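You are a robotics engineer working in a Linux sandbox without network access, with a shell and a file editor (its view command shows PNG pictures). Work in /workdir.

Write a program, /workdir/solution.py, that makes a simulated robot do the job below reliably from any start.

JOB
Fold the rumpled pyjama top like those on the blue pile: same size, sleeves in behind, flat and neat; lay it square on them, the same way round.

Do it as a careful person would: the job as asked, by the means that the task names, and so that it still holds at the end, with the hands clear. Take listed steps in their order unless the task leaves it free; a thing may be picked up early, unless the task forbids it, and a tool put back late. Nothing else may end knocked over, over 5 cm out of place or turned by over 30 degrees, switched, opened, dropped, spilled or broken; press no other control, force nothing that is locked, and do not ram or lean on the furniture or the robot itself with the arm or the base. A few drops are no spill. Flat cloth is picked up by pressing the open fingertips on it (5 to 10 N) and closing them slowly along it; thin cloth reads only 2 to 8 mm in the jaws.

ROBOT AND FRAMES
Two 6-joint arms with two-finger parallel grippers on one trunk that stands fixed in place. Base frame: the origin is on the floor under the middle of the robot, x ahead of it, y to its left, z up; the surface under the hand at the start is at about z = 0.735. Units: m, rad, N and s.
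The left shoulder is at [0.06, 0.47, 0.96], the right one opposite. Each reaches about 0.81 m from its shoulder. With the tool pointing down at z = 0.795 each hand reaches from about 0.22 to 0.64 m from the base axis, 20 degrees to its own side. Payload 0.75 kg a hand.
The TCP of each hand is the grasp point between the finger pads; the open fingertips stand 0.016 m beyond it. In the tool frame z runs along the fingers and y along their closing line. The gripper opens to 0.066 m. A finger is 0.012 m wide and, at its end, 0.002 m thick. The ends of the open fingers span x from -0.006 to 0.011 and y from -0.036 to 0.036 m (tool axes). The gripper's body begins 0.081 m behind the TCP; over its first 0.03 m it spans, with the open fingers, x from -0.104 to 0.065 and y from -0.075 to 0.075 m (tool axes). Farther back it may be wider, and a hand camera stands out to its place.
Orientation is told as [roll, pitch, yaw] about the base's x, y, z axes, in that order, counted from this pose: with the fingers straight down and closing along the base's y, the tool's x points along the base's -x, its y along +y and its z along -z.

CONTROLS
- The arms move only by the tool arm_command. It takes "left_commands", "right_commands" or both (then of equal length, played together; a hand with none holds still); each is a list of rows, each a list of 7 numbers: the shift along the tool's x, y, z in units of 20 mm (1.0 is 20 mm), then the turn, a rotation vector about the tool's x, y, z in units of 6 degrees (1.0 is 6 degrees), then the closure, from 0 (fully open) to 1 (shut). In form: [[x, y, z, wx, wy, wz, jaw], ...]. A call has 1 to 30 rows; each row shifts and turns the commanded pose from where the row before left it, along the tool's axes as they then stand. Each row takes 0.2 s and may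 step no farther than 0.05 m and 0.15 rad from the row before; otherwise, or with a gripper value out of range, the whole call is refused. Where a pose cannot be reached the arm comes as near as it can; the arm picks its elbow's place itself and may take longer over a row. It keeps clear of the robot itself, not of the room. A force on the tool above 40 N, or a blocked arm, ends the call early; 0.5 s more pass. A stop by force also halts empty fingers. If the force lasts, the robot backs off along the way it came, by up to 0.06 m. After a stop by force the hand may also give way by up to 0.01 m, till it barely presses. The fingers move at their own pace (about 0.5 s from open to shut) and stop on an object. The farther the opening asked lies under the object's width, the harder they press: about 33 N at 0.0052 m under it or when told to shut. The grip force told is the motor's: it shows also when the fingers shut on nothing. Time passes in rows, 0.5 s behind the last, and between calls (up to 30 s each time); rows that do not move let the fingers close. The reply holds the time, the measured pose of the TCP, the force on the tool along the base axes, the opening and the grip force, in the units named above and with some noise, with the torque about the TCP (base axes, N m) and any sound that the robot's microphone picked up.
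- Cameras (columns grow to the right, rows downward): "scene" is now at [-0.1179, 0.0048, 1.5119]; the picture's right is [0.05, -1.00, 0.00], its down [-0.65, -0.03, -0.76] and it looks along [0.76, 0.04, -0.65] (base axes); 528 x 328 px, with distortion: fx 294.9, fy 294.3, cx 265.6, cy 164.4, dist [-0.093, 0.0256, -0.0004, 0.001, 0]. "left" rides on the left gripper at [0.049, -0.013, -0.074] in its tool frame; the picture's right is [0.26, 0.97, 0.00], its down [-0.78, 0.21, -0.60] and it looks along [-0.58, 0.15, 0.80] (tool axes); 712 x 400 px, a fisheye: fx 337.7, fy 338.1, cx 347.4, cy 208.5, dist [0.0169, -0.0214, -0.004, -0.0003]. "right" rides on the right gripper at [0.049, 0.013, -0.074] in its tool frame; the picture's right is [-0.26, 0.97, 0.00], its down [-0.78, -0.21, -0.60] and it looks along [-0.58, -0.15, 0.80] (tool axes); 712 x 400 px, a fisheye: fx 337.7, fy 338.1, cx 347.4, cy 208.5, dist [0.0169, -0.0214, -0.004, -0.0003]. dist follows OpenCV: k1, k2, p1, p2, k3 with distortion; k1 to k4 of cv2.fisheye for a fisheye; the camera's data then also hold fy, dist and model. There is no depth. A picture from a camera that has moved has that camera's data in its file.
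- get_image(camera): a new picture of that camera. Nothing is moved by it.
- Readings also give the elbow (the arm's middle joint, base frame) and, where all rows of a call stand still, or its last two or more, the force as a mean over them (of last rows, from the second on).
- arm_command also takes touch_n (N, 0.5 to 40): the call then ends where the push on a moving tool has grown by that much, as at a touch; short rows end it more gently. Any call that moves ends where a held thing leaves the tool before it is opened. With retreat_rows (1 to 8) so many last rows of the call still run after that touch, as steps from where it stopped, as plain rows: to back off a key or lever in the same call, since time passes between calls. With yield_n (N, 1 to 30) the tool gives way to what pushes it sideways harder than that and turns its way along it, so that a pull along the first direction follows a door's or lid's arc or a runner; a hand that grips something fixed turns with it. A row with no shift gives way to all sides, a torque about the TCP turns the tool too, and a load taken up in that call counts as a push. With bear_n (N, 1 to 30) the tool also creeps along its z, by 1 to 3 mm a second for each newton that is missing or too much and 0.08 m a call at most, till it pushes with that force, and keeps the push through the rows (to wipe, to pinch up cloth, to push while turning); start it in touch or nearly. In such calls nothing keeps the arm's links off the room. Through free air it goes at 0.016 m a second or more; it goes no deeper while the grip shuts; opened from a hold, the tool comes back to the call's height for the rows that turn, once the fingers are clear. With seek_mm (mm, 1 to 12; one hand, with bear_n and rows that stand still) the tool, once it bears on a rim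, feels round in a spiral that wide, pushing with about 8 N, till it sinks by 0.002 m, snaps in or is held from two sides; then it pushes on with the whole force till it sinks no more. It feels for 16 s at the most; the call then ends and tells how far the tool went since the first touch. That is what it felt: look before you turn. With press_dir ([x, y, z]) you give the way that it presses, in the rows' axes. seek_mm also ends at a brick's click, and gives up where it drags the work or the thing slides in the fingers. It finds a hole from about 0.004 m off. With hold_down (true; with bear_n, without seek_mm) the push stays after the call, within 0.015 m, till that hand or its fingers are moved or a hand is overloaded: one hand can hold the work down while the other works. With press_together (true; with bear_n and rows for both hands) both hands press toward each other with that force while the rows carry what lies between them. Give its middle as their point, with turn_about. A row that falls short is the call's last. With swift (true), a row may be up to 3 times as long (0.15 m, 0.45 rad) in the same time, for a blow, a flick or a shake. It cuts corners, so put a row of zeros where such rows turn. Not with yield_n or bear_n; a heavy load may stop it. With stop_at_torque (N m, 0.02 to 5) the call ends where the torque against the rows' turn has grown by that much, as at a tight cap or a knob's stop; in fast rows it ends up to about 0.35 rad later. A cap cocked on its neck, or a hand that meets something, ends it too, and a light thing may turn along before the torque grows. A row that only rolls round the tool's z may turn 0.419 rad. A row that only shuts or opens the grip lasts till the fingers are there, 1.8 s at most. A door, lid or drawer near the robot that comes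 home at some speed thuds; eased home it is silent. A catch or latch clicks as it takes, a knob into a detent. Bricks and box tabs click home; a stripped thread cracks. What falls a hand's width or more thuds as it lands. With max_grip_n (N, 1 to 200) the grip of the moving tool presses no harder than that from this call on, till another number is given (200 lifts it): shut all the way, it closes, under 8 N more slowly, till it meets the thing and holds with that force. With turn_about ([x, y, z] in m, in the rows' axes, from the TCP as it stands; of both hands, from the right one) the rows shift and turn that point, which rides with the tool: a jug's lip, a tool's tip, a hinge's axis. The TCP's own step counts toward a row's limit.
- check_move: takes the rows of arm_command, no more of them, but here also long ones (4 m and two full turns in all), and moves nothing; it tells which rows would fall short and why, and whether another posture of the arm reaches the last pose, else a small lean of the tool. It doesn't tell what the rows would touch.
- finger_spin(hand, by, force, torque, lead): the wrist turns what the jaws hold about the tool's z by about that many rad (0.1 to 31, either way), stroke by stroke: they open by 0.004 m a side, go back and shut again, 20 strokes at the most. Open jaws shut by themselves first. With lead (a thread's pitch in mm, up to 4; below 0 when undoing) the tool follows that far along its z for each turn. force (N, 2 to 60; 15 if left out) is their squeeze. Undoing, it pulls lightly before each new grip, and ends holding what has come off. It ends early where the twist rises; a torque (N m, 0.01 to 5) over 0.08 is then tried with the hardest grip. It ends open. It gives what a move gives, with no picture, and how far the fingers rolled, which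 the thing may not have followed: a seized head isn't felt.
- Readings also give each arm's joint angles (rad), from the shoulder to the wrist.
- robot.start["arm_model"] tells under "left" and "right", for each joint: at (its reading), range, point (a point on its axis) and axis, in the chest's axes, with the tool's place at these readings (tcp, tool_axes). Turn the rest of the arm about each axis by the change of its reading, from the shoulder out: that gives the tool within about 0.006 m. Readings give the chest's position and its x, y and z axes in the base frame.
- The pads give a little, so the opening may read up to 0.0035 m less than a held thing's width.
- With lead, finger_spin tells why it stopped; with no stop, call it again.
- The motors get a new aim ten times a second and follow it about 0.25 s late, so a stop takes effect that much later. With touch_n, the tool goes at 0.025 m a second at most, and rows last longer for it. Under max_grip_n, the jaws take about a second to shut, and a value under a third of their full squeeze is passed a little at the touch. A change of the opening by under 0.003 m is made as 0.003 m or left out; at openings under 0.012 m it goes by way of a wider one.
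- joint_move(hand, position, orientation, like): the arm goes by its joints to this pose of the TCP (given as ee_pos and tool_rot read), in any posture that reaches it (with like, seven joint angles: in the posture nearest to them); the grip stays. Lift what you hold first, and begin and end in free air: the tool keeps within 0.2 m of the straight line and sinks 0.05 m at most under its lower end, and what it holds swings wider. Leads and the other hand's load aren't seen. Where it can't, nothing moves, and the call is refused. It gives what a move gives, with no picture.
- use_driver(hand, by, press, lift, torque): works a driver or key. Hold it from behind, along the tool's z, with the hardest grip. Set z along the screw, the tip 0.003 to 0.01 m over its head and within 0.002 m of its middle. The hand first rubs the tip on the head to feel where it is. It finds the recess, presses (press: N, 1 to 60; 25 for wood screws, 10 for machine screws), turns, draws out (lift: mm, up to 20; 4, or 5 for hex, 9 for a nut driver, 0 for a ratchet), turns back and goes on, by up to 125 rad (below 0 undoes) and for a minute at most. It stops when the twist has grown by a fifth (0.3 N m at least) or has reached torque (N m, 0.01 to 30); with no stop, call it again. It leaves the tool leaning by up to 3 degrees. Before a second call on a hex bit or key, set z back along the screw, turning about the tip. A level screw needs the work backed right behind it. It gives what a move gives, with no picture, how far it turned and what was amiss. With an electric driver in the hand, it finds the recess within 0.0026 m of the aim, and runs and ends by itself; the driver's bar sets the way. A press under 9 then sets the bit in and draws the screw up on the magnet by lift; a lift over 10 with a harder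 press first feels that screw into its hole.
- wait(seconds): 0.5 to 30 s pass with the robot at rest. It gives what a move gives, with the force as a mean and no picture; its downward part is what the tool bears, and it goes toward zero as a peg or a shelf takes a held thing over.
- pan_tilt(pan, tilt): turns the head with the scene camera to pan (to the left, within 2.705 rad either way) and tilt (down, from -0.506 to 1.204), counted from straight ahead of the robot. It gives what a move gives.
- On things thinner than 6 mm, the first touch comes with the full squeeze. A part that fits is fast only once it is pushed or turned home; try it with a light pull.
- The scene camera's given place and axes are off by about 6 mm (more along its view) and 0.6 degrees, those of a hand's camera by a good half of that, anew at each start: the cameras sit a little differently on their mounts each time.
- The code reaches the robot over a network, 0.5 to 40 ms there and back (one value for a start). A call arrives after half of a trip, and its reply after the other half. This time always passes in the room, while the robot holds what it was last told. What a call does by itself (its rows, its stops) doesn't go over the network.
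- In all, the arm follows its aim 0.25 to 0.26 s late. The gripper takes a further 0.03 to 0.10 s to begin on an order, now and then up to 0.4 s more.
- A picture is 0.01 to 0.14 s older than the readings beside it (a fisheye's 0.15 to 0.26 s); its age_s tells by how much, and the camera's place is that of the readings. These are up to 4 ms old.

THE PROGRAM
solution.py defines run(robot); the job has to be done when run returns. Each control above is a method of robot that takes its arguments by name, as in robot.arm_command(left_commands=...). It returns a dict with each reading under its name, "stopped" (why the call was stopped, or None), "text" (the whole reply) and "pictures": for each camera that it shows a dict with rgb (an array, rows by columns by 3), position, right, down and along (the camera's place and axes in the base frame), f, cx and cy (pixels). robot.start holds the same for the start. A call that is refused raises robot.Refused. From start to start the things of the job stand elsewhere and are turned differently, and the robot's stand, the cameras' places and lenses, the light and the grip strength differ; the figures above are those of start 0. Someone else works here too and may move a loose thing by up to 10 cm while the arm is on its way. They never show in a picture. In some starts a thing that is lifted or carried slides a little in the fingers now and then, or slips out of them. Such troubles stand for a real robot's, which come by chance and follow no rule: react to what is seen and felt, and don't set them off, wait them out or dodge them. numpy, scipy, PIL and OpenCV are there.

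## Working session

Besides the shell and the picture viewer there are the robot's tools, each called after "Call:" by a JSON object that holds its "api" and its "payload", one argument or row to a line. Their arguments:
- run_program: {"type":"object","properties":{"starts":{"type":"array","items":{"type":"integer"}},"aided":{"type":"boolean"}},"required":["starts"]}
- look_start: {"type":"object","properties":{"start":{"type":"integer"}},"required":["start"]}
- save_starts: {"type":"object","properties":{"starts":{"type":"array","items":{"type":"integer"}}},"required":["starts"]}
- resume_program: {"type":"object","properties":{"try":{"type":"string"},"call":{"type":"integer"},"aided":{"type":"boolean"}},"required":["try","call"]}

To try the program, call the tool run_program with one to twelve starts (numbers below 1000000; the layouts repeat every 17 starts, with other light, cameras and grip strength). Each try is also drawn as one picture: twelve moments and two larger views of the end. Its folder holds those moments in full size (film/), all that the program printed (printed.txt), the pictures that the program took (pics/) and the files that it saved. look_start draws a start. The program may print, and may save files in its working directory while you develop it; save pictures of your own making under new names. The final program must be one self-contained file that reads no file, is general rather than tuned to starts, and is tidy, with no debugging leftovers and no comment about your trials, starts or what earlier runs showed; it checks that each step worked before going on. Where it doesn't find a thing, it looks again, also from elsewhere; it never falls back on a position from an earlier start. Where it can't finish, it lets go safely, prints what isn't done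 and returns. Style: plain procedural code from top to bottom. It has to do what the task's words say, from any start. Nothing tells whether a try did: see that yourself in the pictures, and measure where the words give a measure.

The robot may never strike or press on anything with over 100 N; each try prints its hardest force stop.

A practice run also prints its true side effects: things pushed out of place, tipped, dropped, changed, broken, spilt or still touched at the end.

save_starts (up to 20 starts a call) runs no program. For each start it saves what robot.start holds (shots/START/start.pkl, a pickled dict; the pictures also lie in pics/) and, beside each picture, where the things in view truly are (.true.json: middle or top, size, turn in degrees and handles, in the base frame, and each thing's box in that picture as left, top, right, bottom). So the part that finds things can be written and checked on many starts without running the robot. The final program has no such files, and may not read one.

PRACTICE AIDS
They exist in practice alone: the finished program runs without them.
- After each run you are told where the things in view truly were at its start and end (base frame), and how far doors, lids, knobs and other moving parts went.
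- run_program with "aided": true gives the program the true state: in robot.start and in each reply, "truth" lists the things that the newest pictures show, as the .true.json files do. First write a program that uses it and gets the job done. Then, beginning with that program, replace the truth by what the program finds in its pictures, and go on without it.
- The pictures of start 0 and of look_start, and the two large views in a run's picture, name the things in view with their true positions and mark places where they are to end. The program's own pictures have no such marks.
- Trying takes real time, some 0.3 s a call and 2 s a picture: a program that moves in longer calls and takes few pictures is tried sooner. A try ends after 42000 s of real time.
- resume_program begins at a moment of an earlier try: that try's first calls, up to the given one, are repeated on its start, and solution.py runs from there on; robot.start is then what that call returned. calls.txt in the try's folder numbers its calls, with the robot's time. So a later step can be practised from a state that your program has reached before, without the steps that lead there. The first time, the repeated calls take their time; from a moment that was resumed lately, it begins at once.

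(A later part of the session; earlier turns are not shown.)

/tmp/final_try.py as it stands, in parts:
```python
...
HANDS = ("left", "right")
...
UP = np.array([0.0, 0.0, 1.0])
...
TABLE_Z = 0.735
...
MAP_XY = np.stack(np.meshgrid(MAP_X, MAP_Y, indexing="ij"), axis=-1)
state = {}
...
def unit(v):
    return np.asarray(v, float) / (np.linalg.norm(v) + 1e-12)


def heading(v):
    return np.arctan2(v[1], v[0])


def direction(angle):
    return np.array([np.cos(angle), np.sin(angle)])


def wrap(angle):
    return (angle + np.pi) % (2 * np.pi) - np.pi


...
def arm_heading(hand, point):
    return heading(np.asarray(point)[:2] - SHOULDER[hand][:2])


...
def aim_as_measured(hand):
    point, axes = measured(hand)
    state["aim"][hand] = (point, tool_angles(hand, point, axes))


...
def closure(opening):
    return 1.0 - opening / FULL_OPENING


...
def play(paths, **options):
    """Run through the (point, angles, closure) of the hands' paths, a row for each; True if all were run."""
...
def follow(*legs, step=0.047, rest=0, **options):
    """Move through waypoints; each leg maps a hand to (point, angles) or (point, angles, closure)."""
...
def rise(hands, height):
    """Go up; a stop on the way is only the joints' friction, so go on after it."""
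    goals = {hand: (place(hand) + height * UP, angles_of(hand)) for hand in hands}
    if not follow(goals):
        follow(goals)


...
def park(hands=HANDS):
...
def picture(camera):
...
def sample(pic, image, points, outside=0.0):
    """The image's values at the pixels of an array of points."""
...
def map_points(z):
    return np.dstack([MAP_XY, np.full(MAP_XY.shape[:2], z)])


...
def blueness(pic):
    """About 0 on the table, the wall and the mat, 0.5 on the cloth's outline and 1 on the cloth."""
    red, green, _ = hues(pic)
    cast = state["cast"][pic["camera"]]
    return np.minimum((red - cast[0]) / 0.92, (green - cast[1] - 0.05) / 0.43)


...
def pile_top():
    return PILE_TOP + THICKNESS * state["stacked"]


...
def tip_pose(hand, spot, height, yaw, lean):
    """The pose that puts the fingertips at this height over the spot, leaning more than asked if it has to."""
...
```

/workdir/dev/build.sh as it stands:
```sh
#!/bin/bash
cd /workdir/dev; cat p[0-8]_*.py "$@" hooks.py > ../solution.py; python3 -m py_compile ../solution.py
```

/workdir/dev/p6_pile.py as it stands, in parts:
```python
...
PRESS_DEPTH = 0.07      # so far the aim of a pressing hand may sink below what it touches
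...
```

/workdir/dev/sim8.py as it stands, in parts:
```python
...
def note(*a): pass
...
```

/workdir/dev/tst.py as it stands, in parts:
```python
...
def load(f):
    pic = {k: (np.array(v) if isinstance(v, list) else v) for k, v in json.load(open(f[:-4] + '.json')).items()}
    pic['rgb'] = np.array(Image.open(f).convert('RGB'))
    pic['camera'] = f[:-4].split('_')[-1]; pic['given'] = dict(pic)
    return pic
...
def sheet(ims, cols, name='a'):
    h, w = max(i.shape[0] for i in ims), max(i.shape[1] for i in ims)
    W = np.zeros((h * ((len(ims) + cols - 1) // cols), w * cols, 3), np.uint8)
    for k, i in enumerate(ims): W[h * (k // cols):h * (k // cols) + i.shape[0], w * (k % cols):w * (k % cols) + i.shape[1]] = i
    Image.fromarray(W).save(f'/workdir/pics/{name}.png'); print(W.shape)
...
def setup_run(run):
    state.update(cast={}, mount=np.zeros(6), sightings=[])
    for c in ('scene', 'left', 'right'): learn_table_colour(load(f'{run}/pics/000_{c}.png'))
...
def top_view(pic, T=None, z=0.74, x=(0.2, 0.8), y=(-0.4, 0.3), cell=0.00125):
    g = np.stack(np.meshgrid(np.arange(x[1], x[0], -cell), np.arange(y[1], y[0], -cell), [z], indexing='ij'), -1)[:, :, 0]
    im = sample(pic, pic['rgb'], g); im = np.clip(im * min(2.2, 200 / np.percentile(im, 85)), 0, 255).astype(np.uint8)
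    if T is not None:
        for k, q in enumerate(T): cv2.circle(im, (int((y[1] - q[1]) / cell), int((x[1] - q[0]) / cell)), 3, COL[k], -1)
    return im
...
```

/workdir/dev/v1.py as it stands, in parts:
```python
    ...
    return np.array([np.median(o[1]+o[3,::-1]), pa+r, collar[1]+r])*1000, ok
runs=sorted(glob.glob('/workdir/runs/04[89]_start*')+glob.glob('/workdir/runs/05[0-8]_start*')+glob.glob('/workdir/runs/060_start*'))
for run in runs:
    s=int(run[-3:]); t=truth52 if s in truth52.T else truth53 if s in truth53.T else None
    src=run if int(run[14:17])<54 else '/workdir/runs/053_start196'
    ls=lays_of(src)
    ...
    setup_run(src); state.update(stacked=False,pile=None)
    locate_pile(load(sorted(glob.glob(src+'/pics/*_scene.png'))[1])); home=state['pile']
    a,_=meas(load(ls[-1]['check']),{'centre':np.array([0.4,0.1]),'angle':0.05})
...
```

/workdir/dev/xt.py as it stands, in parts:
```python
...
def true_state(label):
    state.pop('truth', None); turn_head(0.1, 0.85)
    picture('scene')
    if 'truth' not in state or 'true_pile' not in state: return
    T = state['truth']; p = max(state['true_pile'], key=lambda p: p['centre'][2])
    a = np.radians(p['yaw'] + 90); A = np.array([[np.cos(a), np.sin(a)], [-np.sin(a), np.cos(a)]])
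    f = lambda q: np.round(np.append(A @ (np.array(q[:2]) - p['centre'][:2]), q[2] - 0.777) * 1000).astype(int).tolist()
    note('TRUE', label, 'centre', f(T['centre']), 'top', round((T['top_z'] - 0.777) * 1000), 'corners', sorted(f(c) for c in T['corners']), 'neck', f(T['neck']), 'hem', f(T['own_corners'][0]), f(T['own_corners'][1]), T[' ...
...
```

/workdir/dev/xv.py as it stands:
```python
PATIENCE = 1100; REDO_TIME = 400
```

View /workdir/pics/a.png

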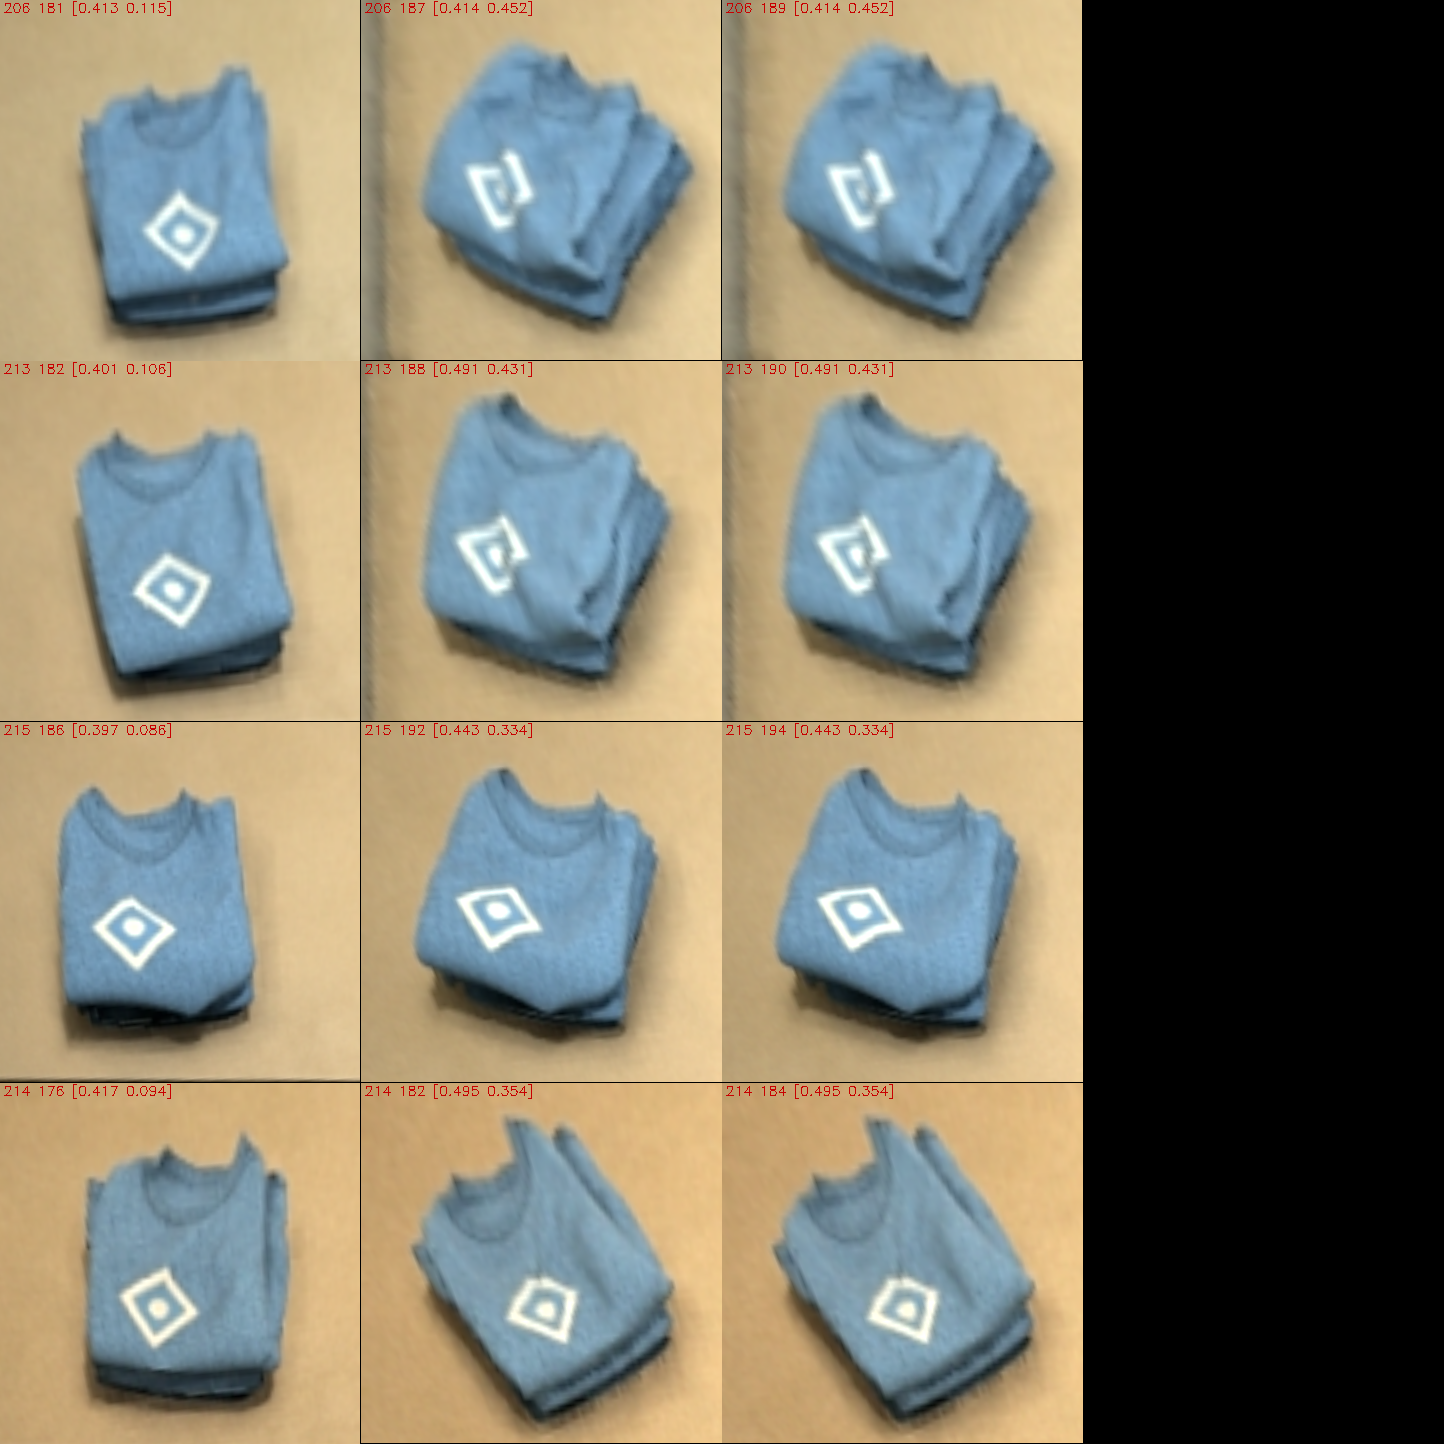

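View /workdir/runs/065_start215/film.png

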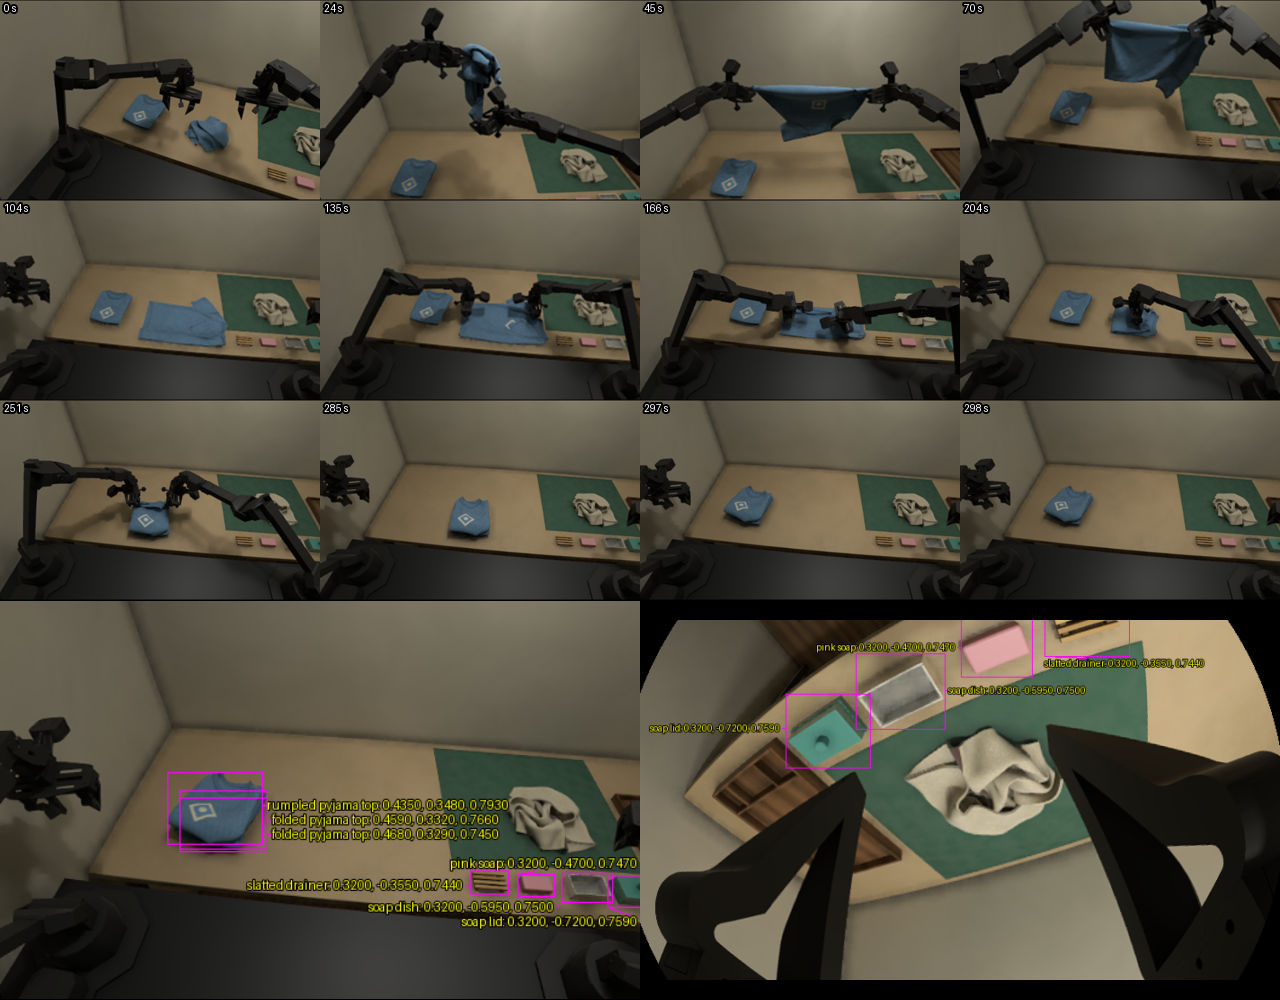

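```bash
cd /workdir/dev; tail -42 ../runs/065_start215/calls.txt | cut -c1-150; ls ../runs/065_start215/pics | tail -40 | grep png | tr '\n' ' '; cat held.py; sed -n 1,143p p4_pinch.py
```

```text
130 230.5 s arm_command
131 230.5 s get_image
132 230.6 s get_image
133 231.9 s arm_command
134 235.8 s arm_command
135 239.6 s arm_command
136 241.2 s arm_command
137 241.2 s get_image
138 242.9 s arm_command
139 246.1 s arm_command
140 246.8 s arm_command
141 250.3 s arm_command
142 251.1 s arm_command
143 251.1 s get_image
144 254.6 s arm_command
145 255.4 s arm_command
146 258.9 s arm_command
147 259.6 s arm_command
148 259.6 s get_image
149 260.5 s arm_command
150 262.9 s arm_command
151 264.1 s arm_command
152 267.8 s arm_command
153 271.8 s arm_command
154 272.5 s arm_command
155 274.5 s arm_command
156 275.6 s arm_command
157 277.6 s arm_command
158 279.5 s arm_command
159 280.7 s arm_command
160 283.7 s arm_command
161 283.7 s get_image
162 284.0 s get_image
163 284.5 s get_image
164 288.1 s arm_command
165 288.1 s get_image
166 293.5 s arm_command
167 294.9 s arm_command
168 297.2 s arm_command
169 297.2 s get_image
170 297.6 s get_image
171 298.2 s get_image
125_right.png 130_scene.png 133_scene.png 138_scene.png 140_scene.png 144_scene.png 146_scene.png 150_scene.png 152_left.png 153_right.png 159_scene.png 165_scene.png 170_scene.png 184_scene.png 185_scene.png 186_scene.png 188_scene.png 192_scene.png 193_scene.png 194_scene.png from lays import *
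ims=[]
for r in sys.argv[1].split(','):
  for run in sorted(glob.glob(f'/workdir/runs/{int(r):03d}_start*')):
    for lay in lays_of(run):
        m = measure(run, lay); pile=m['pile']; state['stacked']=False
        pr=print_centre(m['a'], pile, PILE_TOP); row=[]
        for f in lay['between']:
            pic=load(f); spot=print_centre(pic,pile,PILE_TOP+BULGE)
            o=outline_of(pic,pile,PILE_TOP+0.02)*1000-m['bare']
            dark=1-sample(pic,lit_pixels(pic),map_points(0.8))[np.linalg.norm(MAP_XY-pile['centre']-[0.17,0.09],axis=-1)<0.06].mean()
            if spot is None or dark<0.3: continue
            over=np.maximum(o,0); aside=np.array([over[1, 1:3].mean() - over[3, 4:6].mean(), over[1, 4:].mean() - over[3, :3].mean()])
            print(run[-3:],f[-13:-10],'held  print',(np.array(box_coordinates(pr,pile['angle'],spot))*1000).round(),'aside',aside.round(),'L',o[1].round().astype(int),'R',o[3,::-1].round().astype(int))
            row.append((f,pic))
        o=m['over']; print(run[-3:],lay['check'][-13:-10],'CHECK print',m['print'] is not None and m['print'].round(),'collar',m['collar'].round(),'L',o[1].round().astype(int),'R',o[3,::-1].round().astype(int))
        if len(row)>1:
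            for f,pic in [(lay['bare'],m['a'])]+row[:1]+row[-1:]+[(lay['check'],m['pic'])]:
                im=pile_view(pic,pile,PILE_TOP+0.015); cv2.putText(im,run[-3:]+' '+f[-13:-10],(3,12),0,0.45,(200,0,0)); ims.append(im)
sheet(ims,4)


# ---------------------------------------------------------------- pinching cloth off the table

WIGGLE = 0.0012         # a row that only shuts the grip would wait for the fingers
PRESS_DRIFT = 0.003     # the soft arm gives way outward when it presses
APART = 0.18            # the lean that makes room for two hands close together
TWO_LAYERS, BOTH_HALVES = 0.0022, 0.0054    # the least that these read in the jaws, pinched into a ridge


def tip_pose(hand, spot, height, yaw, lean):
    """The pose that puts the fingertips at this height over the spot, leaning more than asked if it has to."""
    tips, lean = at(spot, TABLE_Z + height), np.array(lean, float)
    point = tips + FINGERTIP[2] * UP
    while (unit(lean) @ direction(arm_heading(hand, tips)) > 0.65 and np.linalg.norm(lean) < 0.8 + 2 * height
           and posture(hand, point, *leaning(hand, tips, yaw, lean)[:2])[0] < 0):
        lean += 0.02 * unit(lean)
    angles = within_reach(hand, point, leaning(hand, tips, yaw, lean))[1]
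    return tips - tool_axes(hand, tips, angles) @ FINGERTIP, angles


def plan_grip(hand, spot, closing, opening, leeway, facing=None, dip=0.0):
    """The most upright grip that closes along a heading, its fingertip on that side lower by `dip`; or None."""
    point, radial = at(spot, TABLE_Z + 0.035), arm_heading(hand, spot)
    facing, least = (radial, 0.0) if facing is None else (facing, APART)
    grips = []
    for miss in np.linspace(-leeway, leeway, 11):
        yaw, out = facing + wrap(2 * (closing + miss + np.pi / 2 - facing)) / 2, direction(closing + miss)
        for pitch in np.arange(least, 0.81, 0.02) if np.cos(yaw - radial) > 0 else -np.arange(least, 0.55, 0.02):
            lean = pitch * direction(yaw) - dip * out
            angles = leaning(hand, point, yaw, lean)
            if posture(hand, point, *angles[:2])[0] > 0.008 and abs(angles[2]) < MOST_ROLL:
                grips.append({"spot": np.array(spot), "yaw": yaw, "lean": lean, "out": out, "dip": dip,
                              "opening": opening, "cost": pitch ** 2 + miss ** 2})
                break
    return min(grips, key=lambda grip: grip["cost"], default=None)


def plan_edge_grip(hand, inner, out, opening, leeway, facing=None, dip=0.0):
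    """A grip with one fingertip on the inner spot and the other beyond the cloth's edge, toward the heading `out`."""
    grip = plan_grip(hand, inner + opening / 2 * direction(out), out, opening, leeway, facing, dip)
    return grip and dict(grip, spot=inner + opening / 2 * grip["out"], inner=inner)


def grip_pose(hand, grip, height, shift=0.0):
    return tip_pose(hand, grip["spot"] + shift, height, grip["yaw"], grip["lean"])


def find_again(pic, view, spot, expected=(0.0, 0.0), span=35):
    """How far from its place in the view a picture shows the cloth around a spot (within span mm of the expected)."""
    wide = np.stack(np.meshgrid(*[np.arange(-85 - span, 86 + span) * 0.001] * 2, indexing="ij"), axis=-1)
    near = wide[span:-span, span:-span]
    points = np.dstack([spot + expected + near, np.full(near.shape[:2], view["z"])])
    blue = sample(pic, blueness(pic), points)
    usable = (sample(pic, lit_pixels(pic), points) > 0.9) & (points[..., 0] > state["edge"] + 0.01)
    usable &= lookup(ndimage.binary_dilation(view["hidden"], iterations=8), points[..., :2]) < 0.5
    seen = usable * ((blue > 0.6) * 1.0 - (blue < 0.25)) * np.exp(-(near ** 2).sum(axis=-1) / 0.08 ** 2)
    known = np.clip(lookup(depth_in(view["mask"]), spot + wide) / 0.004, -1, 1)
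    shifts = wide[85:-85, 85:-85]
    score = cv2.matchTemplate(known.astype(np.float32), seen.astype(np.float32), cv2.TM_CCORR)
    score -= 300 * ((shifts / (0.001 * span)) ** 2).sum(axis=-1)
    best = np.unravel_index(score.argmax(), score.shape)
    return expected - shifts[best] if score[best] > 0.75 * np.abs(seen).sum() else None


def hover(grips, view):
    """Bring the hands over their spots and correct these with the hands' own cameras; False if the cloth has moved."""
    follow({hand: (*grip_pose(hand, grip, 0.13), closure(grip["opening"])) for hand, grip in grips.items()},
           {hand: grip_pose(hand, grip, 0.045) for hand, grip in grips.items()}, rest=1)
    offsets = {hand: find_again(picture(hand), view, grip["spot"]) for hand, grip in grips.items()}
    if any(offset is None for offset in offsets.values()):
        return False
    steep = [hand for hand, grip in grips.items() if np.linalg.norm(grip["lean"]) < 0.38]
    for hand, grip in grips.items():
        grip["offset"] = offsets[hand]
        if hand not in steep:       # a shallow view counts for less
            grip["offset"] = 0.3 * offsets[hand] + 0.6 * sum(offsets[other] for other in steep)
        add_sighting(view["pic"], at(grip["spot"], view["z"]), at(grip["spot"] + grip["offset"], view["z"]))
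        grip["spot"] = grip["spot"] + grip["offset"]
    take_bearings(grips)
    return True


def closing_pose(hand, grip, z, share):
    """The pose with this share of the opening left. To scoop, only the outer fingertip moves, along the table."""
    scoop, half = grip.get("scoop", 0.0), grip["opening"] / 2
    dip = grip["dip"] + scoop * (1 - share)
    shift = -PRESS_DRIFT * direction(arm_heading(hand, grip["spot"])) - (scoop > 0) * (1 - share) * half * grip["out"]
    height = z - TABLE_Z - half * (grip["dip"] - share * dip)
    return tip_pose(hand, grip["spot"] + shift, height, grip["yaw"], grip["lean"] - (dip - grip["dip"]) * grip["out"])


def scooping(grips):
    return any("scoop" in grip for grip in grips.values())


def set_down(grips, z):
    """Set the open fingertips down on cloth at height z."""
    follow(*[{hand: (*closing_pose(hand, grip, z + height, 1.0), closure(grip["opening"]))
              for hand, grip in grips.items()} for height in (0.028, -0.001)], step=0.016)


def press_and_close(grips, z):
    """Press the fingertips on the cloth and close them slowly."""
    steps, force = (9, 5.0) if scooping(grips) else (6, 7.0)
    paths = {hand: [] for hand in grips}
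    for row, share in enumerate([1.0] * 4 + [*np.linspace(1, 0.3 * 6 / steps, steps), 0.0]):
        for hand, grip in grips.items():
            point, angles = closing_pose(hand, grip, z - 0.001, share)
            wiggle = WIGGLE * measured(hand)[1][:, 0] * (share < 1 and row % 2)
            paths[hand].append((point + wiggle, angles, closure(share * grip["opening"])))
    down = unit(sum(-measured(hand)[1][2] for hand in grips))
    if not play(paths, bear_n=force, press_dir=[float(v) for v in down]):
        if state["reading"]["stopped"] and len(grips) > 1:
            follow({hand: (place(hand) + 0.01 * UP, angles_of(hand), closure(grip["opening"]))
                    for hand, grip in grips.items()})
        else:
            set_jaws(grips, 1.0)


def pinch(grips, view, wanted=TWO_LAYERS, needed=0.0006):
    """Pinch the cloth, again where less than wanted is caught; let go and rise if it is still less than needed."""
    if None not in grips.values() and hover(grips, view):
        set_down(grips, view["z"])
        for some in [{hand: grip} for hand, grip in grips.items()] if scooping(grips) else [grips]:
            press_and_close(some, view["z"])
        for hand, grip in grips.items():
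            for _ in range(1 + scooping(grips)):
                if holding(hand, wanted):
                    break
                follow({hand: (place(hand) + 0.003 * UP, angles_of(hand), min(state["jaw"][hand], closure(0.015)))})
                if "inward" in grip:
                    grip.update(spot=grip["spot"] + grip["inward"], inner=grip["inner"] + grip["inward"])
                set_down({hand: grip}, view["z"])
                press_and_close({hand: grip}, view["z"])
        if all(holding(hand, needed) for hand in grips):
            for hand, grip in grips.items():
                grip["spot"] = (measured(hand)[0] + measured(hand)[1] @ FINGERTIP)[:2]
            return True
    let_go(grips)
    return False
```

```bash
cd /workdir/dev; cat > v4.py <<'EOF'
from tst import *
run='/workdir/runs/065_start215'; setup_run(run)
ims=[]
for n in (130,140,150,159,165,170,184):
    f=f'{run}/pics/{n}_scene.png'
    im=top_view(load(f),None,0.76,(0.22,0.62),(-0.28,0.26),0.0011).copy(); cv2.putText(im,str(n),(3,12),0,0.45,(200,0,0)); ims.append(im)
for f in ('152_left','153_right'):
    im=load(f'{run}/pics/{f}.png')['rgb']; im=np.clip(im[:, 86:626]*1.6,0,255).astype(np.uint8); ims.append(cv2.resize(im,ims[0].shape[1::-1]))
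sheet(ims,3)
EOF
python3 v4.py; grep -n "def fold_hem_over" -A48 p5_fold.py
```

```text
(1092, 1473, 3)
176:def fold_hem_over(view, fit):
177-    """Lift the hem by its corners, which draws the collar within reach, and lay it on the shoulders."""
178-    mask, along, end = view["mask"], direction(fit["angle"]), fit["angle"] + np.pi
179-    middle, grips, depths = on_top(fit, (0.0, 0.04 - LENGTH)), {}, {}
180-    for hand, slant, from_end, from_side in (("left", 0.0, 0.038, SIDE_INSET), ("right", 0.78, 0.029, 0.036)):
181-        for depth in from_end + np.arange(0, 0.03, 0.004):
182-            inner = inside_corner(mask, middle, end, end - SIDE[hand] * np.pi / 2, depth, from_side)
183-            inner[0] = max(inner[0], state["edge"] + 0.038)
184-            grips[hand], depths[hand] = plan_edge_grip(hand, inner, end + slant, OPENING, 0.5, dip=0.1), depth
185-            if grips[hand]:
186-                break
187-    if not pinch(grips, view):
188-        return False
189-
190-    def hold(spots, way, height, share):
191-        poses = {}
192-        for hand, grip in grips.items():
193-            spot, slant = spots[hand] + way * along, wrap(heading(grip["out"]) - end)
194-            apart = {"left": 0.22 * direction(COLLAR_RIGHT - 0.2),
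195-                     "right": (0.65 - 0.3 * share) * direction(arm_heading(hand, spot))}
196-            poses[hand] = tip_pose(hand, spot, height, grip["yaw"] - share * (slant + min(slant, 0.8)),
197-                                   (1 - share) * grip["lean"] + share * apart[hand])
198-        return poses
199-    starts = {hand: grip["inner"] + grip["offset"] for hand, grip in grips.items()}
200-    follow(hold(starts, -0.02, 0.1, 0.2), hold(starts, -0.06, 0.215, 0.4), hold(starts, 0.07, 0.14, 0.6),
201-           step=0.035, rest=1)
202-    drawn = find_again(second_look(view), view, fit["nape"] - 0.02 * along, -0.145 * along, 70)
203-    if drawn is None:
204-        drawn = -0.145 * along
205-    far, near = (way_out(mask, middle, end - side * np.pi / 2) for side in (FAR, NEAR))
206-    hem_middle = in_top(fit, middle + (far - near) / 2 * direction(end - np.pi / 2))[0]
207-    offset = np.mean([grip["offset"] for grip in grips.values()], axis=0)
208-    across = {hand: in_top(fit, grip["inner"])[0] - hem_middle + 0.006 * SIDE[hand] for hand, grip in grips.items()}
209-    goals = {hand: on_top(fit, (across[hand], -HEM_SHORT - depths[hand])) + drawn + offset for hand in HANDS}
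210-    note('drawn', drawn, goals)
211-    take_bearings(HANDS)
212-    follow(hold(goals, -0.03, 0.09, 0.9), hold(goals, 0.003, 0.05, 1.0), hold(goals, 0.003, 0.027, 1.0), step=0.03)
213-    settle(HANDS)
214-    nape = fit["nape"] + drawn
215-    packet = cloth_map(second_look(view), TABLE_Z + 0.012)[0] & (np.linalg.norm(MAP_XY - nape, axis=-1) < 0.26)
216-    lack = 2 * way_out(packet, nape, end) - way_out(mask, fit["nape"], end) - 0.02
217-    note('lack', lack)
218-    if lack > 0.004:
219-        follow(*[hold(goals, 0.003 + min(lack, 0.04), height, 1.0) for height in (0.036, 0.027)], step=0.02)
220-    note_view(HANDS)
221-    wipe_off({"left": along, "right": direction(fit["angle"] - 0.5)}, 0.066)
222-    return True
```

View /workdir/pics/a.png

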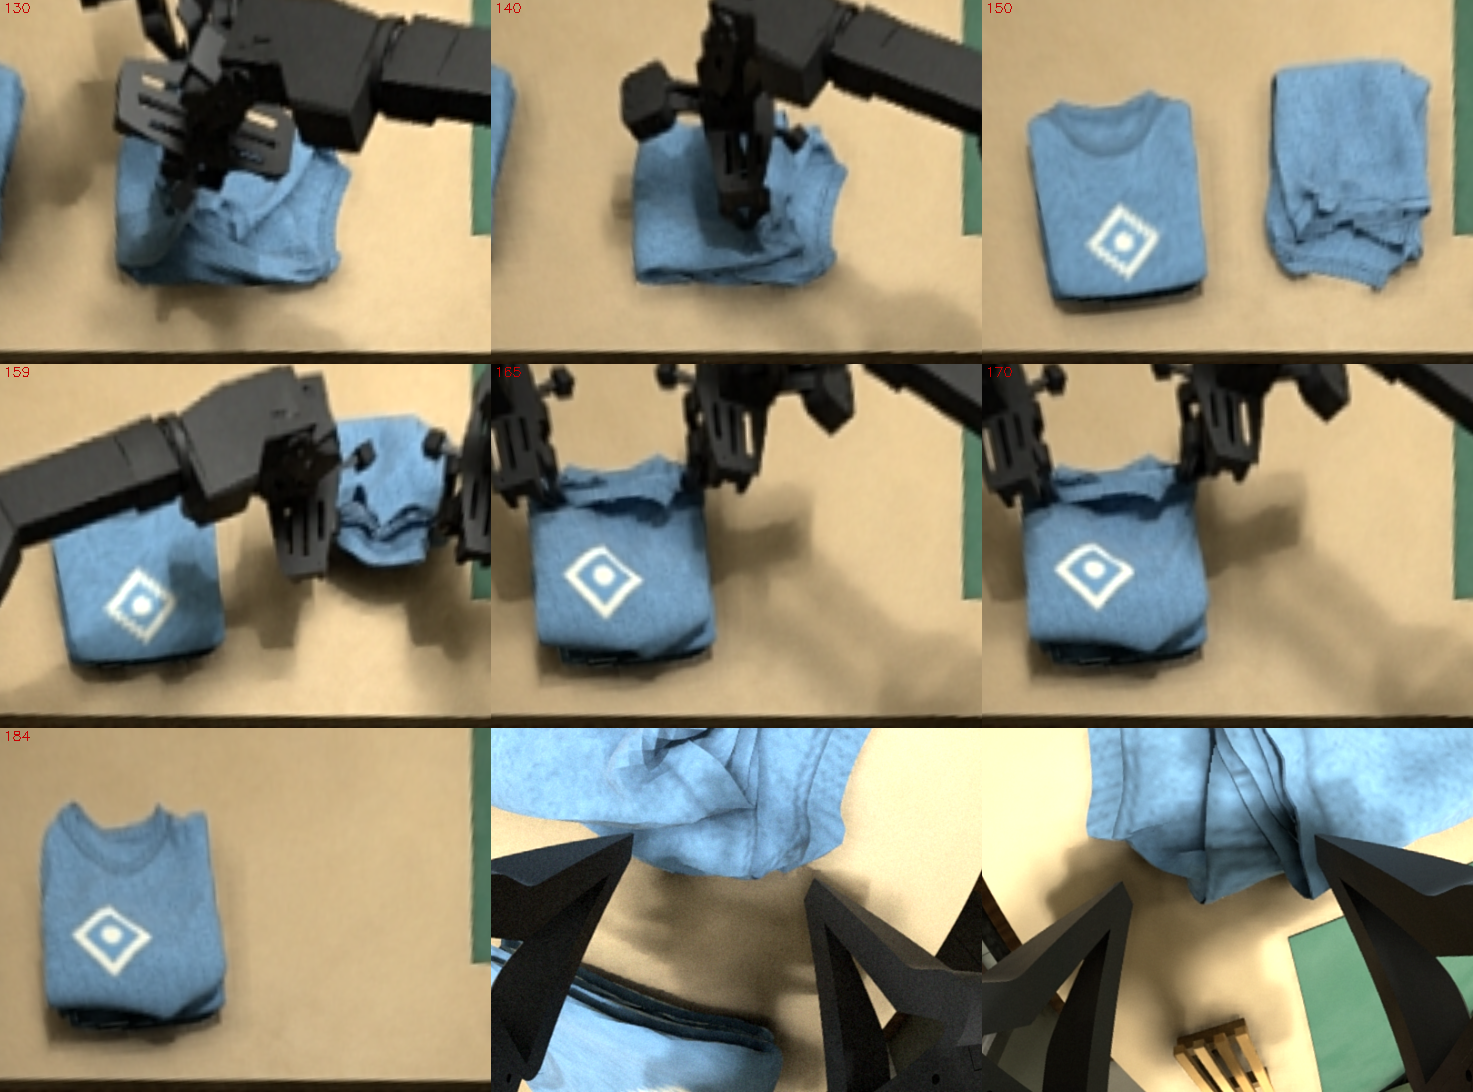

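```bash
cd /workdir/dev; cat > v5.py <<'EOF'
from tst import *
ims=[]
for run in sorted(glob.glob('/workdir/runs/04[89]_start*')+glob.glob('/workdir/runs/05[0-3]_start*')):
    s=int(run[-3:])
    if s%17 not in (2,9,8,6,14,4,1,16,7): continue
    setup_run(run); state.update(stacked=True,pile=None)
    f=sorted(glob.glob(run+'/pics/*_scene.png'))[-1]; pic=load(f)
    blue=sample(pic,blueness(pic),map_points(0.79))>0.7; blue&=MAP_XY[...,1]>0.22
    if blue.sum()<3000: continue
    c=MAP_XY[blue].mean(axis=0)
    im=top_view(pic,None,0.79,(c[0]-0.17,c[0]+0.17),(c[1]-0.17,c[1]+0.17),0.0014).copy(); cv2.putText(im,f'{run[14:17]} {s} L{s%17}',(3,12),0,0.45,(200,0,0)); ims.append((s%17,len(ims),im))
sheet([i[2] for i in sorted(ims)],6)
EOF
python3 v5.py
```

```text
(1458, 1458, 3)
```

View /workdir/pics/a.png

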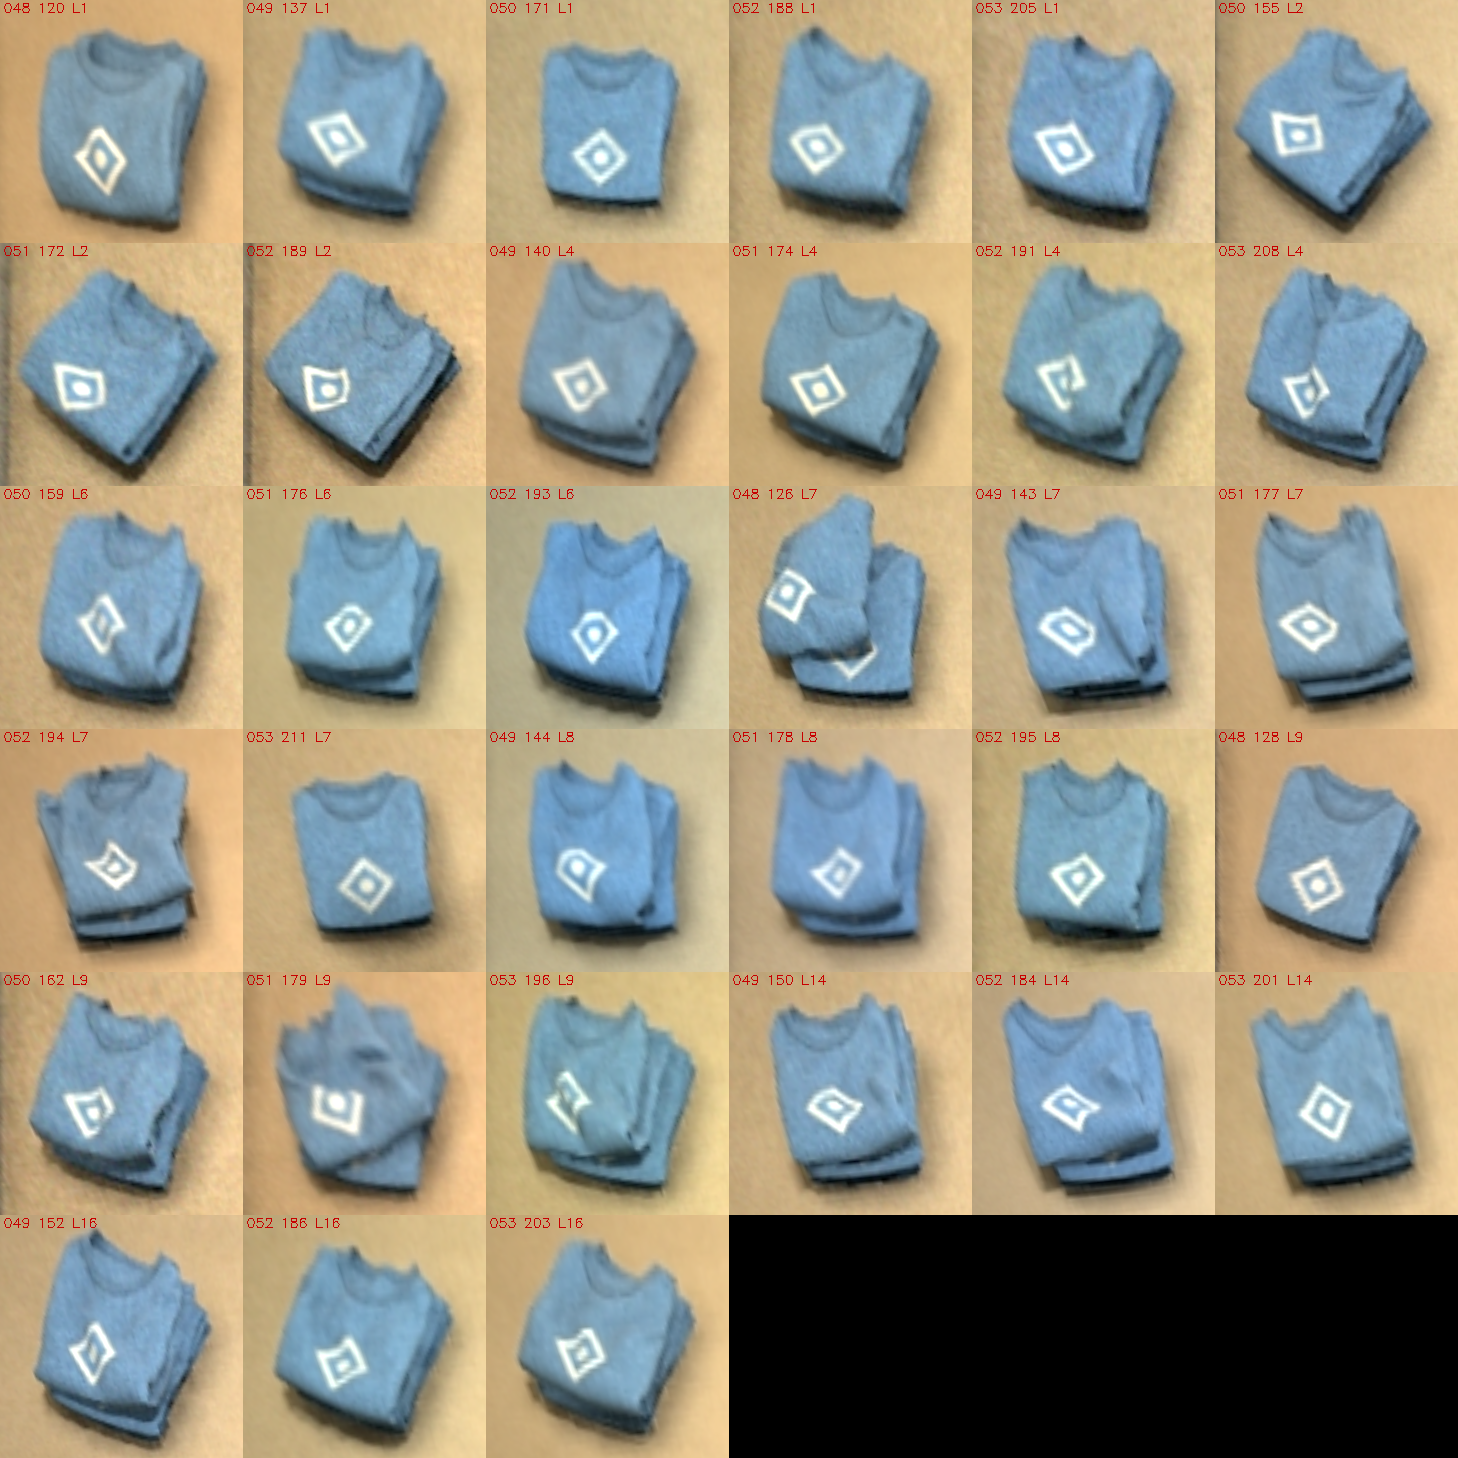

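```bash
cd /workdir/dev; cat > x21.py <<'EOF'


TOW_ARM, TOW_LENGTH, TOW_FORCE, TOW_OPENING = 0.05, 0.18, 14.0, 0.016
def tow(box, goal):
    plans = []
    for bearing in np.radians(np.arange(0, 360, 2)):
        spot, end = (pile["centre"] + TOW_ARM * direction(pile["angle"] + bearing) for pile in (box, goal))
        way = end - spot + 0.016 * unit(end - spot)
        shares = np.append(np.zeros(8), np.linspace(0, 1, min(int(np.linalg.norm(way) / 0.02) + 2, 22)))
        askew = wrap(box["angle"] + bearing - heading(way))
        turns = 2 * np.arctan(np.tan(askew / 2) * np.exp(-shares * np.linalg.norm(way) / TOW_LENGTH)) - askew
        plans.append((abs(wrap(box["angle"] + turns[-1] - goal["angle"])) + 0.15 * askew ** 2, spot, way, shares, turns))
    _, spot, way, shares, turns = min(plans, key=lambda plan: plan[0])
    note('tow', spot - box['centre'], way, turns[-1])
    hand, top = 'left', pile_top()
    yaw = (arm_heading(hand, spot) + arm_heading(hand, spot + way) - turns[-1]) / 2

    def pose(share, turn, height):
        point, angles = tip_pose(hand, spot + share * way, top - TABLE_Z - PRESS_DEPTH, yaw + turn, (0.0, 0.0))
        return point + (PRESS_DEPTH + height) * UP, angles, closure(TOW_OPENING)
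    follow({hand: pose(0.0, 0.0, 0.1)}, {hand: pose(0.0, 0.0, 0.012)})
    picture('left')
    play({hand: [pose(share, turn, 0.012) for share, turn in zip(shares, turns)]}, bear_n=TOW_FORCE)
    picture('left'); picture('scene')
    rise([hand], 0.11)
    picture('left')


def run(robot):
    state.update(mount=np.zeros(6))
    state.update(robot=robot, reading=robot.start, aim={}, ways={h: np.full(2, -1.0) for h in HANDS}, jaw={h: 0.0 for h in HANDS},
                 cast={}, edge=0.25, sightings=[], stacked=True, head=(0.1, 0.85), lane=(-0.3, 0.015),
                 pile={'centre': np.array([0.405, 0.092]), 'angle': 0.1}, home={'centre': np.array([0.511, 0.426]), 'angle': -0.3})
    for h in HANDS: aim_as_measured(h)
    rise(['left'], 0.08)
    tow(state['pile'], state['home'])
    park()
    true_state('end')
EOF
./build.sh xt.py xv.py x21.py
```

```text
(no output)
```

Call:
{"api": "resume_program", "payload": {
  "try": "053_start196",
  "call": 140,
  "aided": true
}}

```text
start 196: the program ran to its end; ended at 248 s after 10 calls; force stops 0; side effects: none; picture: runs/066_start196/film.png
truly, at the start (base frame, m): rumpled pyjama top middle [0.492, -0.029, 0.757], its own corners (two of the hem, then the upper outer ends) [[0.437, -0.039, 0.738], [0.498, -0.025, 0.737], [0.509, -0.098, 0.736], [0.478, 0.093, 0.737]], the middle of its top edge [0.545, -0.007, 0.737], 22% lying open; slatted drainer middle [0.32, -0.355, 0.744], turned 0.0 degrees; folded pyjama top middle [0.516, 0.431, 0.766], turned -103.0 degrees
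truly, at the end (base frame, m): rumpled pyjama top middle [0.499, 0.429, 0.789], its own corners (two of the hem, then the upper outer ends) [[0.577, 0.462, 0.782], [0.59, 0.395, 0.787], [0.521, 0.474, 0.781], [0.508, 0.37, 0.791]], the middle of its top edge [0.605, 0.41, 0.78], 27% lying open; pink soap middle [0.32, -0.47, 0.747], turned 0.0 degrees; soap dish middle [0.32, -0.595, 0.75], turned 0.0 degrees; slatted drainer middle [0.32, -0.355, 0.744], turned 0.0 degrees; soap lid middle [0.32, -0.72, 0.759], turned 0.0 degrees; folded pyjama top middle [0.506, 0.425, 0.766], turned -97.0 degrees; folded pyjama top middle [0.516, 0.421, 0.745], turned -100.0 degrees
```

```bash
cd /workdir/dev; cut -c1-200 ../runs/066_start196/log.txt; cat > v6.py <<'EOF'
from tst import *
setup_run('/workdir/runs/053_start196'); ims=[]
for r in sys.argv[1:]:
    run=f'/workdir/runs/{int(r):03d}_start196'
    pic=load(sorted(glob.glob(run+'/pics/*_scene.png'))[-1])
    blue=sample(pic,blueness(pic),map_points(0.79))>0.7; blue&=MAP_XY[...,0]>0.25
    c=MAP_XY[blue].mean(axis=0)
    im=top_view(pic,None,0.79,(c[0]-0.18,c[0]+0.18),(c[1]-0.18,c[1]+0.18),0.001).copy()[:360,:360].copy(); cv2.putText(im,r,(3,12),0,0.45,(200,0,0)); ims.append(im)
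for f in sorted(glob.glob(run+'/pics/*_left.png'))[-3:]:
    ims.append(np.clip(load(f)['rgb'][:360,176:536]*1.2,0,255).astype(np.uint8))
sheet(ims,4)
EOF
python3 v6.py 53 54 55 56 57 58 60 64 66
```

```text
 236.4  1120   #1 3  l[0.397 0.102 0.899] e[ 1. -2.  1.] F[ 1.  1. -7.] w65.7 q4=0.0
 236.4  1120 tow [-0.005  0.05 ] [0.131 0.347] -0.402227781518456
 237.8  1123   #2 4  l[0.403 0.139 0.816] e[ 0. -3. -2.] F[ 1. -2.  4.] w16.3 q4=0.0
 237.8  1124   #3 pic ['171_left'] [[0.452, 0.144, 0.782], [0.483, 0.089, 0.787], [0.394, 0.147, 0.781], [0.408, 0.038, 0.791]] [0.492, 0.102, 0.785] 0.26
 243.9  1215   #4 28  l[0.539 0.471 0.798] e[  5. -16. -19.] F[-12.  -7.  18.] w13.8 q4=0.0
 243.9  1215   #5 pic ['173_left'] [[0.58, 0.452, 0.781], [0.589, 0.386, 0.787], [0.524, 0.467, 0.778], [0.507, 0.365, 0.791]] [0.605, 0.401, 0.781] 0.26
 243.9  1216   #6 pic ['174_scene'] [[0.58, 0.452, 0.781], [0.589, 0.386, 0.787], [0.524, 0.467, 0.778], [0.507, 0.365, 0.791]] [0.605, 0.401, 0.781] 0.26 pile (0.508, 0.419, 0.766, -9.0) (0.517, 0.41
 245.3  1230   #7 4  l[0.537 0.484 0.898] e[  4.  -3. -10.] F[ 1. -1. -6.] w15.6 q4=0.0
 245.3  1231   #8 pic ['176_left'] [[0.577, 0.462, 0.782], [0.59, 0.395, 0.787], [0.521, 0.474, 0.781], [0.508, 0.37, 0.791]] [0.605, 0.41, 0.78] 0.27
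 247.5  1232   #9 8  l[0.242 0.498 1.016] e[  2.  -2. -14.] F[ 9. -0.  3.] w66.0 q4=0.0 r[ 0.239 -0.5    1.034] e[-1.  0.  4.] F[ 5. -2. -4.] w64.6 q4=-0.0
 247.5  1233   #10 pic ['178_scene'] [[0.577, 0.462, 0.782], [0.59, 0.395, 0.787], [0.521, 0.474, 0.781], [0.508, 0.37, 0.791]] [0.605, 0.41, 0.78] 0.27 pile (0.506, 0.425, 0.766, -7.0) (0.516, 0.421,
 247.5  1233 TRUE end centre [-7, 3, 12] top 39 corners [[-99, -87, 28], [-96, 97, 5], [88, -87, 12], [93, 85, 3]] neck [100, -3, 3] hem [66, 45, 5] [87, -20, 10] 0.27
(1080, 1440, 3)
```

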